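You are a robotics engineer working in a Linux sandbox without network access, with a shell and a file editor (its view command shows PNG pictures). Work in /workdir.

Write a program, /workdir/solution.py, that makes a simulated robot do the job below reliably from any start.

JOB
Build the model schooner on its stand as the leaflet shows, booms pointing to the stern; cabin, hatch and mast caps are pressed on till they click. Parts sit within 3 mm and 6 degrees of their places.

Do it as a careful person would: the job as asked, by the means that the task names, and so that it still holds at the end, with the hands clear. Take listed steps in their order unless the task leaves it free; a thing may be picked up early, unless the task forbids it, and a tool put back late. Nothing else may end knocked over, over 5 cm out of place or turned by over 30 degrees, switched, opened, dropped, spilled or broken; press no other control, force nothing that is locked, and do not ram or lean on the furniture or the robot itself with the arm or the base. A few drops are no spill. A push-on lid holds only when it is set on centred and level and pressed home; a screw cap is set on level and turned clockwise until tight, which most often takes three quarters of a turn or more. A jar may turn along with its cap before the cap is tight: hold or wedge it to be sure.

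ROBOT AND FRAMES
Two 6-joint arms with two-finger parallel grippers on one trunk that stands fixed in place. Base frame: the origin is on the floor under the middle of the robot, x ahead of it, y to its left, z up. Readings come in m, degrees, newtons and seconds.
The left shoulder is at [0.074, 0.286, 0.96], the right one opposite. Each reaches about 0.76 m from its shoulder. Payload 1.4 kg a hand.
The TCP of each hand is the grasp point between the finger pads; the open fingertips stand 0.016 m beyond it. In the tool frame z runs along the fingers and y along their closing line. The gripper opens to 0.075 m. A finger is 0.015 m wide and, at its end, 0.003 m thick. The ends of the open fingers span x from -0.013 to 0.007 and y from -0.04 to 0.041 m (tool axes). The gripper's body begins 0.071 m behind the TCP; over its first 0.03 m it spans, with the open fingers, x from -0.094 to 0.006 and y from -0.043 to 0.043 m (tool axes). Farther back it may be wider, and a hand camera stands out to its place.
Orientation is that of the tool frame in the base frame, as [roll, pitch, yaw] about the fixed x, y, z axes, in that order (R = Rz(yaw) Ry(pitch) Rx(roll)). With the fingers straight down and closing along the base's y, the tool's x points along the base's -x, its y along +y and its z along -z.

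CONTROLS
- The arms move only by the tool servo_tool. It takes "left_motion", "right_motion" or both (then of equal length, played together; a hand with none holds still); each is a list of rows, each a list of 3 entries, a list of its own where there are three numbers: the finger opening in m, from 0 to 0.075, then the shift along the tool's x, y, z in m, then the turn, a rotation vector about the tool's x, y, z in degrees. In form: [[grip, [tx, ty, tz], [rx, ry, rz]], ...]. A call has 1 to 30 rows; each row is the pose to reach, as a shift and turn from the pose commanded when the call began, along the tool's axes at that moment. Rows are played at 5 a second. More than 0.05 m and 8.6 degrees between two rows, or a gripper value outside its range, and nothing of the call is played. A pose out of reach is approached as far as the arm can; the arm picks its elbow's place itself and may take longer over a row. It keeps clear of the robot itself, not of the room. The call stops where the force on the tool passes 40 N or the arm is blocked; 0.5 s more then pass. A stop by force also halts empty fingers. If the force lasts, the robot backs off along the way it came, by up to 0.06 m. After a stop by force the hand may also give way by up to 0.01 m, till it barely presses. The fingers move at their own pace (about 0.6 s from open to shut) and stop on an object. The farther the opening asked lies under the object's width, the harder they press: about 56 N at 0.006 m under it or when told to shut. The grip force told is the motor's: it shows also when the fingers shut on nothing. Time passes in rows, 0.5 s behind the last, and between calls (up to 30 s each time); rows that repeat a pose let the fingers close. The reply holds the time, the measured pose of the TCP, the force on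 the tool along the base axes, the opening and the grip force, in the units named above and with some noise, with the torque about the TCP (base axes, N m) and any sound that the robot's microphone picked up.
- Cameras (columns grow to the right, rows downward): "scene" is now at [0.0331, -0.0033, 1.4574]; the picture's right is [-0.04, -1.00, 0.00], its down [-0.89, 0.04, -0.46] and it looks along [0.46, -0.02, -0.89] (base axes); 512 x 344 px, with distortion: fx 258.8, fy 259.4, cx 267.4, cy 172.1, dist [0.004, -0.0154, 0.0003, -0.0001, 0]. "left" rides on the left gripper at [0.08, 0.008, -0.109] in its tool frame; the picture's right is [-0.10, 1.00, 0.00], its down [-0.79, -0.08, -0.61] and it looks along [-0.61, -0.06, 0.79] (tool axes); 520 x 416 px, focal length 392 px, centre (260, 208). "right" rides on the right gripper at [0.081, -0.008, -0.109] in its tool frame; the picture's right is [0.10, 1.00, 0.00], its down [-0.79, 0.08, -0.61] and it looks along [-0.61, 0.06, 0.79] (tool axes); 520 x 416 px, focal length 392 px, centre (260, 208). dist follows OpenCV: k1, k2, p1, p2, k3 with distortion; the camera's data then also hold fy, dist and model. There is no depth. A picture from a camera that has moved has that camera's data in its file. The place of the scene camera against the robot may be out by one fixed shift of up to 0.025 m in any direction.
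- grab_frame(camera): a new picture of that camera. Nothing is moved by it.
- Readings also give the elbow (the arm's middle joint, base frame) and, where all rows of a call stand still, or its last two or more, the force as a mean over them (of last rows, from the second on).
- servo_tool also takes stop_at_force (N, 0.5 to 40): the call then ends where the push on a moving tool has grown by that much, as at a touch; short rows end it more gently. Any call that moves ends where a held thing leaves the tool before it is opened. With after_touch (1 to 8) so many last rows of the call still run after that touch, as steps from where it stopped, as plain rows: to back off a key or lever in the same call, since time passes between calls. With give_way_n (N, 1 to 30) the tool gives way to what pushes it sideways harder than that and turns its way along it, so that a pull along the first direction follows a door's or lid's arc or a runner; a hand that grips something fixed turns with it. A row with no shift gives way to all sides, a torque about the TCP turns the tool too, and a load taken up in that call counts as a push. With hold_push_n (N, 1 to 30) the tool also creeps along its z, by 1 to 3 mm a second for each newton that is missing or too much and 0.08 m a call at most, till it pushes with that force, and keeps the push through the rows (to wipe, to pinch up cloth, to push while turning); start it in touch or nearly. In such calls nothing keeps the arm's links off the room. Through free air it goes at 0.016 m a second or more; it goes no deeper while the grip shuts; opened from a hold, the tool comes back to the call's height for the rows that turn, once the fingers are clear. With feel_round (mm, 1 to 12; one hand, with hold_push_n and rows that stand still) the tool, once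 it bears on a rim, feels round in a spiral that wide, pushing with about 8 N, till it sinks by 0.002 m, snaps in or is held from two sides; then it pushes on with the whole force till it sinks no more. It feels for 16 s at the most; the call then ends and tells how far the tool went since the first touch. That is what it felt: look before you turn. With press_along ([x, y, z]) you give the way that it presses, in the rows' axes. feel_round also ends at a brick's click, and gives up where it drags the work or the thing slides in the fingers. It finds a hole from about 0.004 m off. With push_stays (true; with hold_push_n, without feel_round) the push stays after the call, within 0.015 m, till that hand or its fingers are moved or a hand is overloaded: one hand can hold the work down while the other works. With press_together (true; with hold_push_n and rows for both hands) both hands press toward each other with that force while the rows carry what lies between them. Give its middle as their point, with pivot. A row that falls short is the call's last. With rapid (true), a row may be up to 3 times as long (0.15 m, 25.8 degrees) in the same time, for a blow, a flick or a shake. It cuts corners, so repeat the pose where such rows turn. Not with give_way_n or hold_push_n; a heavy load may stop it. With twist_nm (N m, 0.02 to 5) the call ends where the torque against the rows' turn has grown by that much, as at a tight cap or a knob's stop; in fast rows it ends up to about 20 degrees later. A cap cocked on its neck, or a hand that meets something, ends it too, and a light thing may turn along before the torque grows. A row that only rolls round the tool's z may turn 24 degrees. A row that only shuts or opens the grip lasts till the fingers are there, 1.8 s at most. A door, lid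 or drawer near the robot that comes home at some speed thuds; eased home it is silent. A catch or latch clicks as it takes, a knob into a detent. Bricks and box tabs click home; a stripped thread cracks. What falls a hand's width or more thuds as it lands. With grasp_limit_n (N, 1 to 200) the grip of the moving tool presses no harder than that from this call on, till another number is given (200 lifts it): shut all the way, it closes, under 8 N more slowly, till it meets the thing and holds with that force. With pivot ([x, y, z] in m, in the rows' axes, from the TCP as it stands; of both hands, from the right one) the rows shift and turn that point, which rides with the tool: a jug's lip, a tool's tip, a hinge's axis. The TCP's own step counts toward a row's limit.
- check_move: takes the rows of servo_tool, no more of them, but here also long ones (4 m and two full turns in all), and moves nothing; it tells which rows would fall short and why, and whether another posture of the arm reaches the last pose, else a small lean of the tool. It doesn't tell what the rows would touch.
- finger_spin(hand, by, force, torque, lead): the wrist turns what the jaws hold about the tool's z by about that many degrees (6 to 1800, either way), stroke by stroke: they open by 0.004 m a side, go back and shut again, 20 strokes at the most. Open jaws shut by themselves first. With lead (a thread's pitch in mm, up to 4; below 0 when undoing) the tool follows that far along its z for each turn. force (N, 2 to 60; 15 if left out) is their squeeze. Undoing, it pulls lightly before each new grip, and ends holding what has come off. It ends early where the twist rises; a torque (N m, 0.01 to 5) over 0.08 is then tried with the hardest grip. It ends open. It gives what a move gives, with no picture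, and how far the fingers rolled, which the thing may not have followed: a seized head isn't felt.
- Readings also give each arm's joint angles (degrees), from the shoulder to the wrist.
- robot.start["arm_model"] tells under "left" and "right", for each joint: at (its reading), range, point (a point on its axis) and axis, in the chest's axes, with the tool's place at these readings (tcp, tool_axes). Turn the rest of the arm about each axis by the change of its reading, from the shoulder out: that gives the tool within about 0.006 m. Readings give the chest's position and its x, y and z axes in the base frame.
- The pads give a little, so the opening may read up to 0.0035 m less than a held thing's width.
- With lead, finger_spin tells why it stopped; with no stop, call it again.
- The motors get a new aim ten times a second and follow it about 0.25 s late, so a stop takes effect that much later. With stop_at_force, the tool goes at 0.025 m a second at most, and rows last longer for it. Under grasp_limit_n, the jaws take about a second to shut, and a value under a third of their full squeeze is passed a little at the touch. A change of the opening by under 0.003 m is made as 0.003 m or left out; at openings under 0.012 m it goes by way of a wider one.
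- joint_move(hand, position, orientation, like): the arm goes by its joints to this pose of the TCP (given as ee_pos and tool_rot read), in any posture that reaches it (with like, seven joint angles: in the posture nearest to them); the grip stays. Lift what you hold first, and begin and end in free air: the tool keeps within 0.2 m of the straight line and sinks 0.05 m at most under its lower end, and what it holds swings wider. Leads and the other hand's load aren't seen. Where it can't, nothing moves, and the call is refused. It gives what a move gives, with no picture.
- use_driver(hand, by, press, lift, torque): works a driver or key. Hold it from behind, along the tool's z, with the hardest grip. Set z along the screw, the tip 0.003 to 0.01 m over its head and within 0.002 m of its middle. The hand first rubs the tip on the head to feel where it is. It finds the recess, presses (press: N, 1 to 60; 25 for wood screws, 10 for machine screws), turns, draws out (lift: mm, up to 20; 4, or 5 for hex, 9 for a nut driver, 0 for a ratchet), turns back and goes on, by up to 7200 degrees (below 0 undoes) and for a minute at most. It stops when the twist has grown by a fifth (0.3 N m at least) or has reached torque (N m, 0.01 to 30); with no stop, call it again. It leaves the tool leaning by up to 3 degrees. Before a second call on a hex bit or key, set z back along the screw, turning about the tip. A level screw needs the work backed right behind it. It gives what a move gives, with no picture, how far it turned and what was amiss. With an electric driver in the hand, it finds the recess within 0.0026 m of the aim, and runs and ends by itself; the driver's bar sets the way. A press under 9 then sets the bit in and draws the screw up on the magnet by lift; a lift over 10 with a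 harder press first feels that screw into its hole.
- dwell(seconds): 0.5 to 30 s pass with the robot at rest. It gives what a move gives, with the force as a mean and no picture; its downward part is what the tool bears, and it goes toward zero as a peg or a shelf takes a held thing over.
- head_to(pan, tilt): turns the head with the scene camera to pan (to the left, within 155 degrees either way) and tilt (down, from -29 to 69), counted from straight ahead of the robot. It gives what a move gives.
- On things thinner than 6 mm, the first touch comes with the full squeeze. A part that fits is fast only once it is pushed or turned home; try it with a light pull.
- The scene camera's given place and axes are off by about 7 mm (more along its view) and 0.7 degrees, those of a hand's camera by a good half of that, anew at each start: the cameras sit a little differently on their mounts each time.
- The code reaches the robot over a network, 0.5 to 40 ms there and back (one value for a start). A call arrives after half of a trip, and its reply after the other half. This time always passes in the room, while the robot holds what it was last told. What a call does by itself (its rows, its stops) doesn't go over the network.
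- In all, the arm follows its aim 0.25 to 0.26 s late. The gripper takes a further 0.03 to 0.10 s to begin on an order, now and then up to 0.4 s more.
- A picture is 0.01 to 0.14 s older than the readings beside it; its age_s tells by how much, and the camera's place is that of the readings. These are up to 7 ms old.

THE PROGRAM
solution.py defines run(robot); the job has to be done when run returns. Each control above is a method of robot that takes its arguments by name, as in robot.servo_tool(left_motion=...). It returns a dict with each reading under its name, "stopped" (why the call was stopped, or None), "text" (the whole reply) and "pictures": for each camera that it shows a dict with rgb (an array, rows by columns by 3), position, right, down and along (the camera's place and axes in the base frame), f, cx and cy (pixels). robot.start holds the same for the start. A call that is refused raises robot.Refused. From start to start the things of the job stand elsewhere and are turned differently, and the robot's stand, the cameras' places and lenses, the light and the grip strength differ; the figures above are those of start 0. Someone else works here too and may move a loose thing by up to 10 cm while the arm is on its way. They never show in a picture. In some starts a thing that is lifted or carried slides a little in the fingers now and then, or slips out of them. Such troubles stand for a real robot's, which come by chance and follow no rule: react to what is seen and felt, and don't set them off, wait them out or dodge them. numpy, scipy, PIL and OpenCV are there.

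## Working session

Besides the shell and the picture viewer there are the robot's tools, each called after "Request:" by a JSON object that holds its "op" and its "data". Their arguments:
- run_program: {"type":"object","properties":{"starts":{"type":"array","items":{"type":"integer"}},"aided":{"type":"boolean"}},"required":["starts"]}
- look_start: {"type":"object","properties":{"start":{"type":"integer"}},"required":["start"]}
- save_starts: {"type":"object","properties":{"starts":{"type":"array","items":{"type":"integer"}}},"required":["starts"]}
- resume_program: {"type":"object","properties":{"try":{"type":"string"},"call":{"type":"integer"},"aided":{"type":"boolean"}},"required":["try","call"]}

Start 0 reads:
clock: 0.0
left_ee_pos: [0.2679, 0.0561, 1.0042]
left_tool_rot: [180.0, 0.5, 179.7]
left_force: [-0.8, 0.3, 0.5]
left_wrist_torque: [0.04, 0.0, 0.03]
left_width: 0.075
left_grasp_force: 0.1
left_joint angles: [44.3, 17.5, 0.0, 78.7, 83.5, 90.3, 44.0]
left_elbow: [0.1309, 0.2311, 1.2119]
right_ee_pos: [0.2145, -0.5081, 1.0031]
right_tool_rot: [-179.5, 0.1, 179.7]
right_force: [1.4, -0.1, -0.5]
right_wrist_torque: [-0.01, 0.05, -0.04]
right_width: 0.075
right_grasp_force: 0.1
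right_joint angles: [-46.2, 3.1, 0.0, 96.1, 80.3, 90.3, -45.9]
right_elbow: [0.0841, -0.3251, 1.2241]
chest position: [0.0, 0.0, 0.96]
chest axes: [[1.0, -0.0002, 0.0], [0.0002, 1.0, 0.0], [0.0, 0.0, 1.0]]
head pan, tilt: [-2.4, 62.4]
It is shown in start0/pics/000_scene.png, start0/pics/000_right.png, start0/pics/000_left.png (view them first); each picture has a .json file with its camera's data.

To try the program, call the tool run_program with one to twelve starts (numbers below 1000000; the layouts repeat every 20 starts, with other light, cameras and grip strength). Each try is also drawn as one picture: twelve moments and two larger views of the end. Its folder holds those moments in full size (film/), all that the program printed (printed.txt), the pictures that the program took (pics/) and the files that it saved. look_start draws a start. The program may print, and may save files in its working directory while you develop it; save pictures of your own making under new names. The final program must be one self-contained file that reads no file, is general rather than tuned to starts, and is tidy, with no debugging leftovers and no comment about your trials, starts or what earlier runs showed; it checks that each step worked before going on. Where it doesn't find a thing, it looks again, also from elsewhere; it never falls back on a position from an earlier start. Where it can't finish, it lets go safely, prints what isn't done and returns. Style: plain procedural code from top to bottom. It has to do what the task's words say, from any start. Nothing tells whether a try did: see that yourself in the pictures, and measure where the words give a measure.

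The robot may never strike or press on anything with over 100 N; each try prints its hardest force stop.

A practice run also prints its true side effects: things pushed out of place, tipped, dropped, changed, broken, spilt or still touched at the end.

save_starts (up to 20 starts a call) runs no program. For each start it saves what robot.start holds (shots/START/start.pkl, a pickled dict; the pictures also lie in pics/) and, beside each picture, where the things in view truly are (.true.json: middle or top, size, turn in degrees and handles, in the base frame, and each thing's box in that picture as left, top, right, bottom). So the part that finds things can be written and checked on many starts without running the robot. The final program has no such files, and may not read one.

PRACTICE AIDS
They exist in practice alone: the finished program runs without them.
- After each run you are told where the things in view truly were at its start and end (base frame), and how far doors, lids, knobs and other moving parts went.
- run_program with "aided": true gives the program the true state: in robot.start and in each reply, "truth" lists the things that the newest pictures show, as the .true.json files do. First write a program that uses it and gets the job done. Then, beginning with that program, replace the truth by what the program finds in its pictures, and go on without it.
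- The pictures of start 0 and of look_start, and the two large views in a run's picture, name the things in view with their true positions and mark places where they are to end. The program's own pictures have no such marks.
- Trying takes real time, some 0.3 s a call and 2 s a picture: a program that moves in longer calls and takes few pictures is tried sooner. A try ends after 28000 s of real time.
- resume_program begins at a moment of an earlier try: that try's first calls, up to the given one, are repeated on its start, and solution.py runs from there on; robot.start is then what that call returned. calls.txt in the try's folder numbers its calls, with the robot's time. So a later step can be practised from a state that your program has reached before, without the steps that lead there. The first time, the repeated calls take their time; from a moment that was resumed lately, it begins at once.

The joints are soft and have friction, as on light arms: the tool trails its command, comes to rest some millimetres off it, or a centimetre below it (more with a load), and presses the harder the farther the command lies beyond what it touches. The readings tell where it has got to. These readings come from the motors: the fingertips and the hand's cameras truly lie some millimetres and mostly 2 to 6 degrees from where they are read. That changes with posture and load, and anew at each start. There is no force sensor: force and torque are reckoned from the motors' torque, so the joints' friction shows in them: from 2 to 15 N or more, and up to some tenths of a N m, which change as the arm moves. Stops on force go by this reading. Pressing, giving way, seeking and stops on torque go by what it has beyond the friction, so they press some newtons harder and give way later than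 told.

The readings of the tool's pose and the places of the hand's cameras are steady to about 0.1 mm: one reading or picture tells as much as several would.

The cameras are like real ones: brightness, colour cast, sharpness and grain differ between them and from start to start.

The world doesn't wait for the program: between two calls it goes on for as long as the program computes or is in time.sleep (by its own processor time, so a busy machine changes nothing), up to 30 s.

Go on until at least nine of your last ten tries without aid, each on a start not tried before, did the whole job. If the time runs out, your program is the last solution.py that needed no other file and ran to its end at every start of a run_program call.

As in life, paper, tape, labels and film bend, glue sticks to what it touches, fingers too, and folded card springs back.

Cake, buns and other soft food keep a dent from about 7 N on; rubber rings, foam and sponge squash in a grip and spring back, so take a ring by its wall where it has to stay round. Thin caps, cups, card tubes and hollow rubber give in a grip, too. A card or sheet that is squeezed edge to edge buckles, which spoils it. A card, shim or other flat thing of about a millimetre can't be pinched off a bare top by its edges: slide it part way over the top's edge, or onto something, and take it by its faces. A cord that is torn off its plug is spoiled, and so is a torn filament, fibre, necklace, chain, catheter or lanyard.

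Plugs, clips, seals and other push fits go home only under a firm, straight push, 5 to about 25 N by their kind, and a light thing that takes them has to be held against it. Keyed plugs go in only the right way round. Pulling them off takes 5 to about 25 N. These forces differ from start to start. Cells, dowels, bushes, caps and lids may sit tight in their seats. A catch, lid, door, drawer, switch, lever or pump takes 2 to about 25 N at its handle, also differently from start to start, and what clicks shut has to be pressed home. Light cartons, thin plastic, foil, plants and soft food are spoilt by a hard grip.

```bash
cd /workdir; ls -laR . | head -50; cat start0/pics/*.json; nproc; free -g; python3 -c "import cv2, scipy, numpy; print(cv2.__version__, scipy.__version__, numpy.__version__)"
```

```text
.:
total 16
drwxr-xr-x  4 agent agent 4096 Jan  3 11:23 .
drwxr-xr-x 22 root  root  4096 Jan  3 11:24 ..
drwxr-xr-x  2 agent agent 4096 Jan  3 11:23 pics
drwxr-xr-x  3 agent agent 4096 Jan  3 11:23 start0

./pics:
total 8
drwxr-xr-x 2 agent agent 4096 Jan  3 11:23 .
drwxr-xr-x 4 agent agent 4096 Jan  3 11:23 ..

./start0:
total 12
drwxr-xr-x 3 agent agent 4096 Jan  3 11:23 .
drwxr-xr-x 4 agent agent 4096 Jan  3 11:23 ..
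drwxr-xr-x 2 agent agent 4096 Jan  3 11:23 pics

./start0/pics:
total 928
drwxr-xr-x 2 agent agent   4096 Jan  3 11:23 .
drwxr-xr-x 3 agent agent   4096 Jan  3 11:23 ..
-rw-r--r-- 1 agent agent    199 Jan  1  1970 000_left.json
-rw-r--r-- 1 agent agent 310440 Jan  1  1970 000_left.png
-rw-r--r-- 1 agent agent    199 Jan  1  1970 000_right.json
-rw-r--r-- 1 agent agent 325295 Jan  1  1970 000_right.png
-rw-r--r-- 1 agent agent    278 Jan  1  1970 000_scene.json
-rw-r--r-- 1 agent agent 289867 Jan  1  1970 000_scene.png
{"position": [0.1881, 0.0635, 1.1127], "right": [0.1025, 0.9947, 0.0022], "down": [0.7807, -0.0818, 0.6194], "along": [0.6163, -0.0617, -0.7851], "f": 392.5, "cx": 260.0, "cy": 208.0, "age_s": 0.094}{"position": [0.1351, -0.5157, 1.1115], "right": [-0.093, 0.9956, -0.0093], "down": [0.7857, 0.0791, 0.6136], "along": [0.6116, 0.0498, -0.7895], "f": 392.5, "cx": 260.0, "cy": 208.0, "age_s": 0.084}{"position": [0.0331, -0.0033, 1.4574], "right": [-0.0416, -0.9991, 0.0], "down": [-0.8857, 0.0369, -0.4627], "along": [0.4623, -0.0193, -0.8865], "f": 258.8, "cx": 267.4, "cy": 172.1, "fy": 259.4, "dist": [0.004, -0.0154, 0.0003, -0.0001, 0], "model": "radial", "age_s": 0.077}2
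               total        used        free      shared  buff/cache   available
Mem:               3           0           3           0           0           3
Swap:              0           0           0
4.12.0 1.16.1 2.3.5
```

View /workdir/start0/pics/000_scene.png

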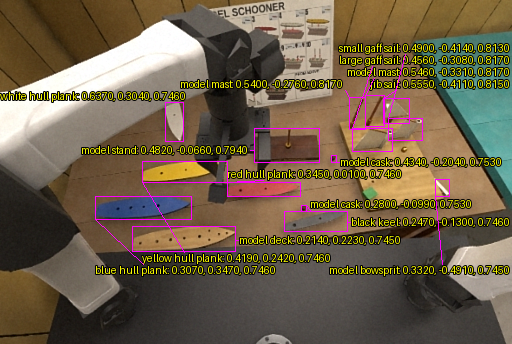

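View /workdir/start0/pics/000_right.png

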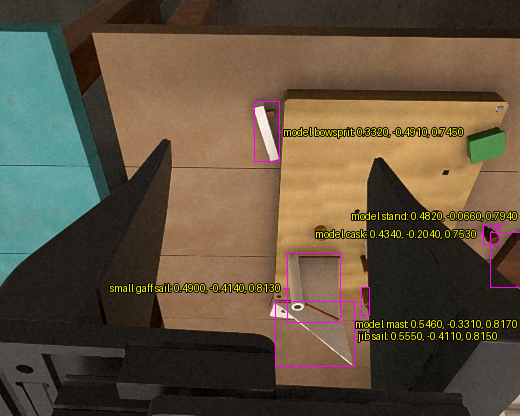

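View /workdir/start0/pics/000_left.png

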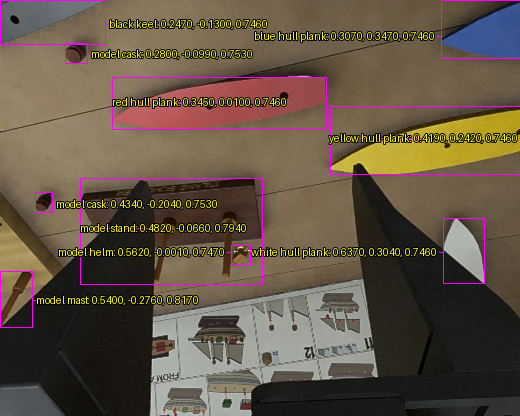

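Request:
{"op": "save_starts", "data": {"starts": [0,1,2,3,4,5,6,7,8,9,10,11,12,13,14,15,16,17,18,19]}}

```text
shots/0: start.pkl, pics/000_scene.true.json, pics/000_right.true.json, pics/000_left.true.json
shots/1: start.pkl, pics/000_scene.true.json, pics/000_right.true.json, pics/000_left.true.json
shots/2: start.pkl, pics/000_scene.true.json, pics/000_right.true.json, pics/000_left.true.json
shots/3: start.pkl, pics/000_scene.true.json, pics/000_right.true.json, pics/000_left.true.json
shots/4: start.pkl, pics/000_scene.true.json, pics/000_right.true.json, pics/000_left.true.json
shots/5: start.pkl, pics/000_scene.true.json, pics/000_right.true.json, pics/000_left.true.json
shots/6: start.pkl, pics/000_scene.true.json, pics/000_right.true.json, pics/000_left.true.json
shots/7: start.pkl, pics/000_scene.true.json, pics/000_right.true.json, pics/000_left.true.json
shots/8: start.pkl, pics/000_scene.true.json, pics/000_right.true.json, pics/000_left.true.json
shots/9: start.pkl, pics/000_scene.true.json, pics/000_right.true.json, pics/000_left.true.json
shots/10: start.pkl, pics/000_scene.true.json, pics/000_right.true.json, pics/000_left.true.json
shots/11: start.pkl, pics/000_scene.true.json, pics/000_right.true.json, pics/000_left.true.json
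shots/12: start.pkl, pics/000_scene.true.json, pics/000_right.true.json, pics/000_left.true.json
shots/13: start.pkl, pics/000_scene.true.json, pics/000_right.true.json, pics/000_left.true.json
shots/14: start.pkl, pics/000_scene.true.json, pics/000_right.true.json, pics/000_left.true.json
shots/15: start.pkl, pics/000_scene.true.json, pics/000_right.true.json, pics/000_left.true.json
shots/16: start.pkl, pics/000_scene.true.json, pics/000_right.true.json, pics/000_left.true.json
shots/17: start.pkl, pics/000_scene.true.json, pics/000_right.true.json, pics/000_left.true.json
shots/18: start.pkl, pics/000_scene.true.json, pics/000_right.true.json, pics/000_left.true.json
shots/19: start.pkl, pics/000_scene.true.json, pics/000_right.true.json, pics/000_left.true.json
```

Request:
{"op": "look_start", "data": {"start": 1}}

```text
clock: 0.0
left_ee_pos: [0.2679, 0.0484, 1.0064]
left_tool_rot: [179.6, 0.2, 179.9]
left_force: [-0.3, 0.2, -0.6]
left_wrist_torque: [-0.01, -0.02, 0.03]
left_width: 0.075
left_grasp_force: 0.0
left_joint angles: [45.2, 19.3, 0.0, 75.9, 84.9, 90.4, 45.1]
left_elbow: [0.1361, 0.224, 1.209]
right_ee_pos: [0.3133, -0.2402, 1.0042]
right_tool_rot: [179.4, 0.5, -180.0]
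right_force: [0.5, -0.7, -0.1]
right_wrist_torque: [0.02, -0.01, 0.02]
right_width: 0.075
right_grasp_force: 0.1
right_joint angles: [11.1, 6.4, 0.0, 92.2, 80.8, 89.5, 11.1]
right_elbow: [0.1091, -0.2902, 1.2221]
chest position: [0.0001, -0.0001, 0.96]
chest axes: [[1.0, 0.0, 0.0], [0.0, 1.0, 0.0], [0.0, 0.0, 1.0]]
head pan, tilt: [-14.6, 60.2]
pictures: runs/002_start1/pics/000_scene.png, runs/002_start1/pics/000_right.png, runs/002_start1/pics/000_left.png
```

```bash
cd /workdir; ls shots/0/pics; python3 -c "
import json
for c in ['scene','left','right']:
    d=json.load(open(f'shots/0/pics/000_{c}.true.json'))
    print(c, type(d))
    for x in (d if isinstance(d,list) else d.items()): print(x)
"
python3 -c "
import pickle
d=pickle.load(open('/workdir/shots/0/start.pkl','rb'))
for k,v in d.items():
    if k!='pictures': print(k,':',v)
print({c:{k:(v if k!='rgb' else v.shape) for k,v in p.items()} for c,p in d['pictures'].items()})
"
```

```text
000_left.json
000_left.png
000_left.true.json
000_right.json
000_right.png
000_right.true.json
000_scene.json
000_scene.png
000_scene.true.json
scene <class 'dict'>
('time_s', 0.0)
('things', [{'name': 'model stand', 'centre': [0.482, -0.066, 0.794], 'size': [0.2, 0.085, 0.108], 'yaw': -91.0, 'tilt': 0, 'foot_top_z': [0.74, 0.848], 'box': [254, 128, 319, 162]}, {'name': 'black keel', 'centre': [0.247, -0.13, 0.746], 'size': [0.178, 0.026, 0.012], 'yaw': -78.0, 'tilt': 0, 'foot_top_z': [0.74, 0.752], 'box': [284, 211, 347, 231]}, {'name': 'red hull plank', 'centre': [0.345, 0.01, 0.746], 'size': [0.208, 0.043, 0.012], 'yaw': -89.0, 'tilt': 0, 'foot_top_z': [0.74, 0.752], 'box': [227, 182, 300, 196]}, {'name': 'white hull plank', 'centre': [0.637, 0.304, 0.746], 'size': [0.232, 0.052, 0.012], 'yaw': -163.0, 'tilt': 0, 'foot_top_z':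 [0.74, 0.752], 'box': [165, 102, 183, 141]}, {'name': 'yellow hull plank', 'centre': [0.419, 0.242, 0.746], 'size': [0.25, 0.056, 0.012], 'yaw': -84.0, 'tilt': 0, 'foot_top_z': [0.74, 0.752], 'box': [142, 161, 227, 182]}, {'name': 'blue hull plank', 'centre': [0.307, 0.347, 0.746], 'size': [0.263, 0.058, 0.012], 'yaw': -88.0, 'tilt': 0, 'foot_top_z': [0.74, 0.752], 'box': [95, 196, 191, 219]}, {'name': 'model deck', 'centre': [0.214, 0.223, 0.745], 'size': [0.268, 0.059, 0.01], 'yaw': -86.0, 'tilt': 0, 'foot_top_z': [0.74, 0.75], 'box': [132, 226, 235, 251]}, {'name': 'model helm', 'centre': [0.562, -0.001, 0.747], 'size': [0.014, 0.02, 0.031], 'yaw': -89.0, 'tilt': 90, 'foot_top_z': [0.74, 0.754]}, {'name': 'model cask', 'centre': [0.434, -0.204, 0.753], 'size': [0.014, 0.014, 0.026], 'yaw': 142.0, 'tilt': 0, 'foot_top_z': [0.74, 0.766], 'box': [331, 155, 336, 162]}, {'name': 'model cask', 'centre': [0.28, -0.099, 0.753], 'size': [0.014, 0.014, 0.026], 'yaw': -119.0, 'tilt': 0, 'foot_top_z': [0.74, 0.766], 'box': [301, 205, 306, 211]}, {'name': 'model bowsprit', 'centre': [0.332, -0.491, 0.745], 'size': [0.068, 0.01, 0.019], 'yaw': 22.0, 'tilt': 90, 'foot_top_z': [0.738, 0.752], 'box': [435, 179, 449, 196]}, {'name': 'jib sail', 'centre': [0.555, -0.411, 0.815], 'size': [0.089, 0.011, 0.121], 'yaw': -84.0, 'tilt': 0, 'foot_top_z': [0.755, 0.876], 'box': [383, 98, 409, 123]}, {'name': 'model mast', 'centre': [0.54, -0.276, 0.817], 'size': [0.013, 0.013, 0.149], 'yaw': -84.0, 'tilt': 0, 'foot_top_z': [0.743, 0.892], 'box': [349, 97, 365, 129]}, {'name': 'model mast', 'centre': [0.546, -0.331, 0.817], 'size': [0.013, 0.013, 0.149], 'yaw': -84.0, 'tilt': 0, 'foot_top_z': [0.743, 0.892], 'box': [365, 95, 384, 126]}, {'name': 'large gaff sail', 'centre': [0.456, -0.308, 0.817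], 'size': [0.097, 0.014, 0.107], 'yaw': -85.0, 'tilt': 1, 'foot_top_z': [0.763, 0.871], 'box': [352, 128, 392, 151]}, {'name': 'small gaff sail', 'centre': [0.49, -0.414, 0.813], 'size': [0.067, 0.014, 0.098], 'yaw': -84.0, 'tilt': 1, 'foot_top_z': [0.763, 0.862], 'box': [388, 118, 422, 140]}])
left <class 'dict'>
('time_s', 0.0)
('things', [{'name': 'model stand', 'centre': [0.482, -0.066, 0.794], 'size': [0.2, 0.085, 0.108], 'yaw': -91.0, 'tilt': 0, 'foot_top_z': [0.74, 0.848], 'box': [80, 178, 262, 284]}, {'name': 'black keel', 'centre': [0.247, -0.13, 0.746], 'size': [0.178, 0.026, 0.012], 'yaw': -78.0, 'tilt': 0, 'foot_top_z': [0.74, 0.752], 'box': [0, 0, 105, 44]}, {'name': 'red hull plank', 'centre': [0.345, 0.01, 0.746], 'size': [0.208, 0.043, 0.012], 'yaw': -89.0, 'tilt': 0, 'foot_top_z': [0.74, 0.752], 'box': [112, 77, 326, 129]}, {'name': 'white hull plank', 'centre': [0.637, 0.304, 0.746], 'size': [0.232, 0.052, 0.012], 'yaw': -163.0, 'tilt': 0, 'foot_top_z': [0.74, 0.752], 'box': [443, 218, 484, 283]}, {'name': 'yellow hull plank', 'centre': [0.419, 0.242, 0.746], 'size': [0.25, 0.056, 0.012], 'yaw': -84.0, 'tilt': 0, 'foot_top_z': [0.74, 0.752], 'box': [330, 106, 520, 174]}, {'name': 'blue hull plank', 'centre': [0.307, 0.347, 0.746], 'size': [0.263, 0.058, 0.012], 'yaw': -88.0, 'tilt': 0, 'foot_top_z': [0.74, 0.752], 'box': [441, 0, 520, 58]}, {'name': 'model deck', 'centre': [0.214, 0.223, 0.745], 'size': [0.268, 0.059, 0.01], 'yaw': -86.0, 'tilt': 0, 'foot_top_z': [0.74, 0.75]}, {'name': 'model helm', 'centre': [0.562, -0.001, 0.747], 'size': [0.014, 0.02, 0.031], 'yaw': -89.0, 'tilt': 90, 'foot_top_z': [0.74, 0.754], 'box': [231, 245, 250, 265]}, {'name': 'model cask', 'centre': [0.434, -0.204, 0.753], 'size': [0.014, 0.014, 0.026], 'yaw': 142.0, 'tilt':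 0, 'foot_top_z': [0.74, 0.766], 'box': [35, 192, 52, 212]}, {'name': 'model cask', 'centre': [0.28, -0.099, 0.753], 'size': [0.014, 0.014, 0.026], 'yaw': -119.0, 'tilt': 0, 'foot_top_z': [0.74, 0.766], 'box': [65, 43, 87, 63]}, {'name': 'model bowsprit', 'centre': [0.332, -0.491, 0.745], 'size': [0.068, 0.01, 0.019], 'yaw': 22.0, 'tilt': 90, 'foot_top_z': [0.738, 0.752]}, {'name': 'jib sail', 'centre': [0.555, -0.411, 0.815], 'size': [0.089, 0.011, 0.121], 'yaw': -84.0, 'tilt': 0, 'foot_top_z': [0.755, 0.876]}, {'name': 'model mast', 'centre': [0.54, -0.276, 0.817], 'size': [0.013, 0.013, 0.149], 'yaw': -84.0, 'tilt': 0, 'foot_top_z': [0.743, 0.892], 'box': [0, 271, 32, 327]}, {'name': 'model mast', 'centre': [0.546, -0.331, 0.817], 'size': [0.013, 0.013, 0.149], 'yaw': -84.0, 'tilt': 0, 'foot_top_z': [0.743, 0.892]}, {'name': 'large gaff sail', 'centre': [0.456, -0.308, 0.817], 'size': [0.097, 0.014, 0.107], 'yaw': -85.0, 'tilt': 1, 'foot_top_z': [0.763, 0.871]}, {'name': 'small gaff sail', 'centre': [0.49, -0.414, 0.813], 'size': [0.067, 0.014, 0.098], 'yaw': -84.0, 'tilt': 1, 'foot_top_z': [0.763, 0.862]}])
right <class 'dict'>
('time_s', 0.0)
('things', [{'name': 'model stand', 'centre': [0.482, -0.066, 0.794], 'size': [0.2, 0.085, 0.108], 'yaw': -91.0, 'tilt': 0, 'foot_top_z': [0.74, 0.848], 'box': [490, 232, 520, 287]}, {'name': 'black keel', 'centre': [0.247, -0.13, 0.746], 'size': [0.178, 0.026, 0.012], 'yaw': -78.0, 'tilt': 0, 'foot_top_z': [0.74, 0.752]}, {'name': 'red hull plank', 'centre': [0.345, 0.01, 0.746], 'size': [0.208, 0.043, 0.012], 'yaw': -89.0, 'tilt': 0, 'foot_top_z': [0.74, 0.752]}, {'name': 'white hull plank', 'centre': [0.637, 0.304, 0.746], 'size': [0.232, 0.052, 0.012], 'yaw': -163.0, 'tilt': 0, 'foot_top_z': [0.74, 0.752]}, {'name': 'yellow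 hull plank', 'centre': [0.419, 0.242, 0.746], 'size': [0.25, 0.056, 0.012], 'yaw': -84.0, 'tilt': 0, 'foot_top_z': [0.74, 0.752]}, {'name': 'blue hull plank', 'centre': [0.307, 0.347, 0.746], 'size': [0.263, 0.058, 0.012], 'yaw': -88.0, 'tilt': 0, 'foot_top_z': [0.74, 0.752]}, {'name': 'model deck', 'centre': [0.214, 0.223, 0.745], 'size': [0.268, 0.059, 0.01], 'yaw': -86.0, 'tilt': 0, 'foot_top_z': [0.74, 0.75]}, {'name': 'model helm', 'centre': [0.562, -0.001, 0.747], 'size': [0.014, 0.02, 0.031], 'yaw': -89.0, 'tilt': 90, 'foot_top_z': [0.74, 0.754]}, {'name': 'model cask', 'centre': [0.434, -0.204, 0.753], 'size': [0.014, 0.014, 0.026], 'yaw': 142.0, 'tilt': 0, 'foot_top_z': [0.74, 0.766], 'box': [483, 225, 499, 244]}, {'name': 'model cask', 'centre': [0.28, -0.099, 0.753], 'size': [0.014, 0.014, 0.026], 'yaw': -119.0, 'tilt': 0, 'foot_top_z': [0.74, 0.766]}, {'name': 'model bowsprit', 'centre': [0.332, -0.491, 0.745], 'size': [0.068, 0.01, 0.019], 'yaw': 22.0, 'tilt': 90, 'foot_top_z': [0.738, 0.752], 'box': [254, 101, 279, 161]}, {'name': 'jib sail', 'centre': [0.555, -0.411, 0.815], 'size': [0.089, 0.011, 0.121], 'yaw': -84.0, 'tilt': 0, 'foot_top_z': [0.755, 0.876], 'box': [275, 301, 354, 366]}, {'name': 'model mast', 'centre': [0.54, -0.276, 0.817], 'size': [0.013, 0.013, 0.149], 'yaw': -84.0, 'tilt': 0, 'foot_top_z': [0.743, 0.892]}, {'name': 'model mast', 'centre': [0.546, -0.331, 0.817], 'size': [0.013, 0.013, 0.149], 'yaw': -84.0, 'tilt': 0, 'foot_top_z': [0.743, 0.892], 'box': [361, 287, 369, 315]}, {'name': 'large gaff sail', 'centre': [0.456, -0.308, 0.817], 'size': [0.097, 0.014, 0.107], 'yaw': -85.0, 'tilt': 1, 'foot_top_z': [0.763, 0.871]}, {'name': 'small gaff sail', 'centre': [0.49, -0.414, 0.813], 'size': [0.067, 0.014, 0.098], 'yaw': -84.0, 'tilt':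 1, 'foot_top_z': [0.763, 0.862], 'box': [287, 252, 340, 322]}])
stopped : None
text : clock: 0.0
left_ee_pos: [0.2679, 0.0561, 1.0042]
left_tool_rot: [180.0, 0.5, 179.7]
left_force: [-0.8, 0.3, 0.5]
left_wrist_torque: [0.04, 0.0, 0.03]
left_width: 0.075
left_grasp_force: 0.1
left_joint angles: [44.3, 17.5, 0.0, 78.7, 83.5, 90.3, 44.0]
left_elbow: [0.1309, 0.2311, 1.2119]
right_ee_pos: [0.2145, -0.5081, 1.0031]
right_tool_rot: [-179.5, 0.1, 179.7]
right_force: [1.4, -0.1, -0.5]
right_wrist_torque: [-0.01, 0.05, -0.04]
right_width: 0.075
right_grasp_force: 0.1
right_joint angles: [-46.2, 3.1, 0.0, 96.1, 80.3, 90.3, -45.9]
right_elbow: [0.0841, -0.3251, 1.2241]
chest position: [0.0, 0.0, 0.96]
chest axes: [[1.0, -0.0002, 0.0], [0.0002, 1.0, 0.0], [0.0, 0.0, 1.0]]
head pan, tilt: [-2.4, 62.4]
clock : 0.0
left_ee_pos : [0.2679, 0.0561, 1.0042]
left_tool_rot : [180.0, 0.5, 179.7]
left_force : [-0.8, 0.3, 0.5]
left_wrist_torque : [0.04, 0.0, 0.03]
left_width : 0.075
left_grasp_force : 0.1
left_joint angles : [44.3, 17.5, 0.0, 78.7, 83.5, 90.3, 44.0]
left_elbow : [0.1309, 0.2311, 1.2119]
right_ee_pos : [0.2145, -0.5081, 1.0031]
right_tool_rot : [-179.5, 0.1, 179.7]
right_force : [1.4, -0.1, -0.5]
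right_wrist_torque : [-0.01, 0.05, -0.04]
right_width : 0.075
right_grasp_force : 0.1
right_joint angles : [-46.2, 3.1, 0.0, 96.1, 80.3, 90.3, -45.9]
right_elbow : [0.0841, -0.3251, 1.2241]
chest position : [0.0, 0.0, 0.96]
chest axes : [[1.0, -0.0002, 0.0], [0.0002, 1.0, 0.0], [0.0, 0.0, 1.0]]
head pan, tilt : [-2.4, 62.4]
arm_model : {'left': {'at': [44.28, 17.5, 0.0, 78.72, 83.48, 90.35, 43.99], 'range': [[-148.0, 173.0], [-88.0, 118.0], [0.0, 0.0], [2.0, 175.0], [-88.0, 88.0], [2.0, 178.0], [-118.0, 118.0]], 'point': [[0.06, 0.3, -0.0409], [0.0743, 0.286, 0.0], [0.0743, 0.286, 0.0], [0.1312, 0.2306, 0.2518], [0.3102, 0.056, 0.2848], [0.3388, 0.0282, 0.211], [0.3108, 0.0558, 0.1755]], 'axis': [[0.0, 0.0, -1.0], [0.6981, 0.716, 0.0], [0.0, 0.0, 0.0], [0.6981, 0.716, 0.0], [0.6981, 0.716, 0.0], [0.716, -0.6981, 0.0051], [-0.0079, -0.0008, 1.0]], 'slides': [False, False, False, False, False, False, False], 'tcp': [0.2678, 0.0561, 0.0442], 'tool_axes': [[-1.0, 0.0051, -0.0079], [0.005, 1.0, 0.0008], [0.0079, 0.0008, -1.0]]}, 'right': {'at': [-46.16, 3.14, 0.0, 96.08, 80.34, 90.33, -45.9], 'range': [[-148.0, 173.0], [-88.0, 118.0], [0.0, 0.0], [2.0, 175.0], [-88.0, 88.0], [2.0, 178.0], [-118.0, 118.0]], 'point': [[0.06, -0.3, -0.0409], [0.0739, -0.3144, 0.0], [0.0739, -0.3144, 0.0], [0.0839, -0.3248, 0.2636], [0.2581, -0.5062, 0.2836], [0.2858, -0.5351, 0.2099], [0.2585, -0.5069, 0.1743]], 'axis': [[0.0, 0.0, 1.0], [0.7212, 0.6927, 0.0], [0.0, 0.0, 0.0], [0.7212, 0.6927, 0.0], [0.7212, 0.6927, 0.0], [-0.6927, 0.7212, -0.0076], [0.0011, -0.0095, -1.0]], 'slides': [False, False, False, False, False, False, False], 'tcp': [0.2146, -0.508, 0.0432], 'tool_axes': [[-1.0, 0.0044, -0.0011], [0.0044, 0.9999, -0.0095], [0.0011, -0.0095, -1.0]]}}
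{'scene': {'position': array([ 0.0331, -0.0033,  1.4574]), 'right': array([-0.0416, -0.9991,  0.    ]), 'down': array([-0.8857,  0.0369, -0.4627]), 'along': array([ 0.4623, -0.0193, -0.8865]), 'f': 258.8, 'cx': 267.4, 'cy': 172.1, 'fy': 259.4, 'dist': array([ 0.004 , -0.0154,  0.0003, -0.0001,  0.    ]), 'model': 'radial', 'age_s': 0.077, 'rgb': (344, 512, 3)}, 'right': {'position': array([ 0.1351, -0.5157,  1.1115]), 'right': array([-0.093 ,  0.9956, -0.0093]), 'down': array([0.7857, 0.0791, 0.6136]), 'along': array([ 0.6116,  0.0498, -0.7895]), 'f': 392.5, 'cx': 260.0, 'cy': 208.0, 'age_s': 0.084, 'rgb': (416, 520, 3)}, 'left': {'position': array([0.1881, 0.0635, 1.1127]), 'right': array([0.1025, 0.9947, 0.0022]), 'down': array([ 0.7807, -0.0818,  0.6194]), 'along': array([ 0.6163, -0.0617, -0.7851]), 'f': 392.5, 'cx': 260.0, 'cy': 208.0, 'age_s': 0.094, 'rgb': (416, 520, 3)}}
```

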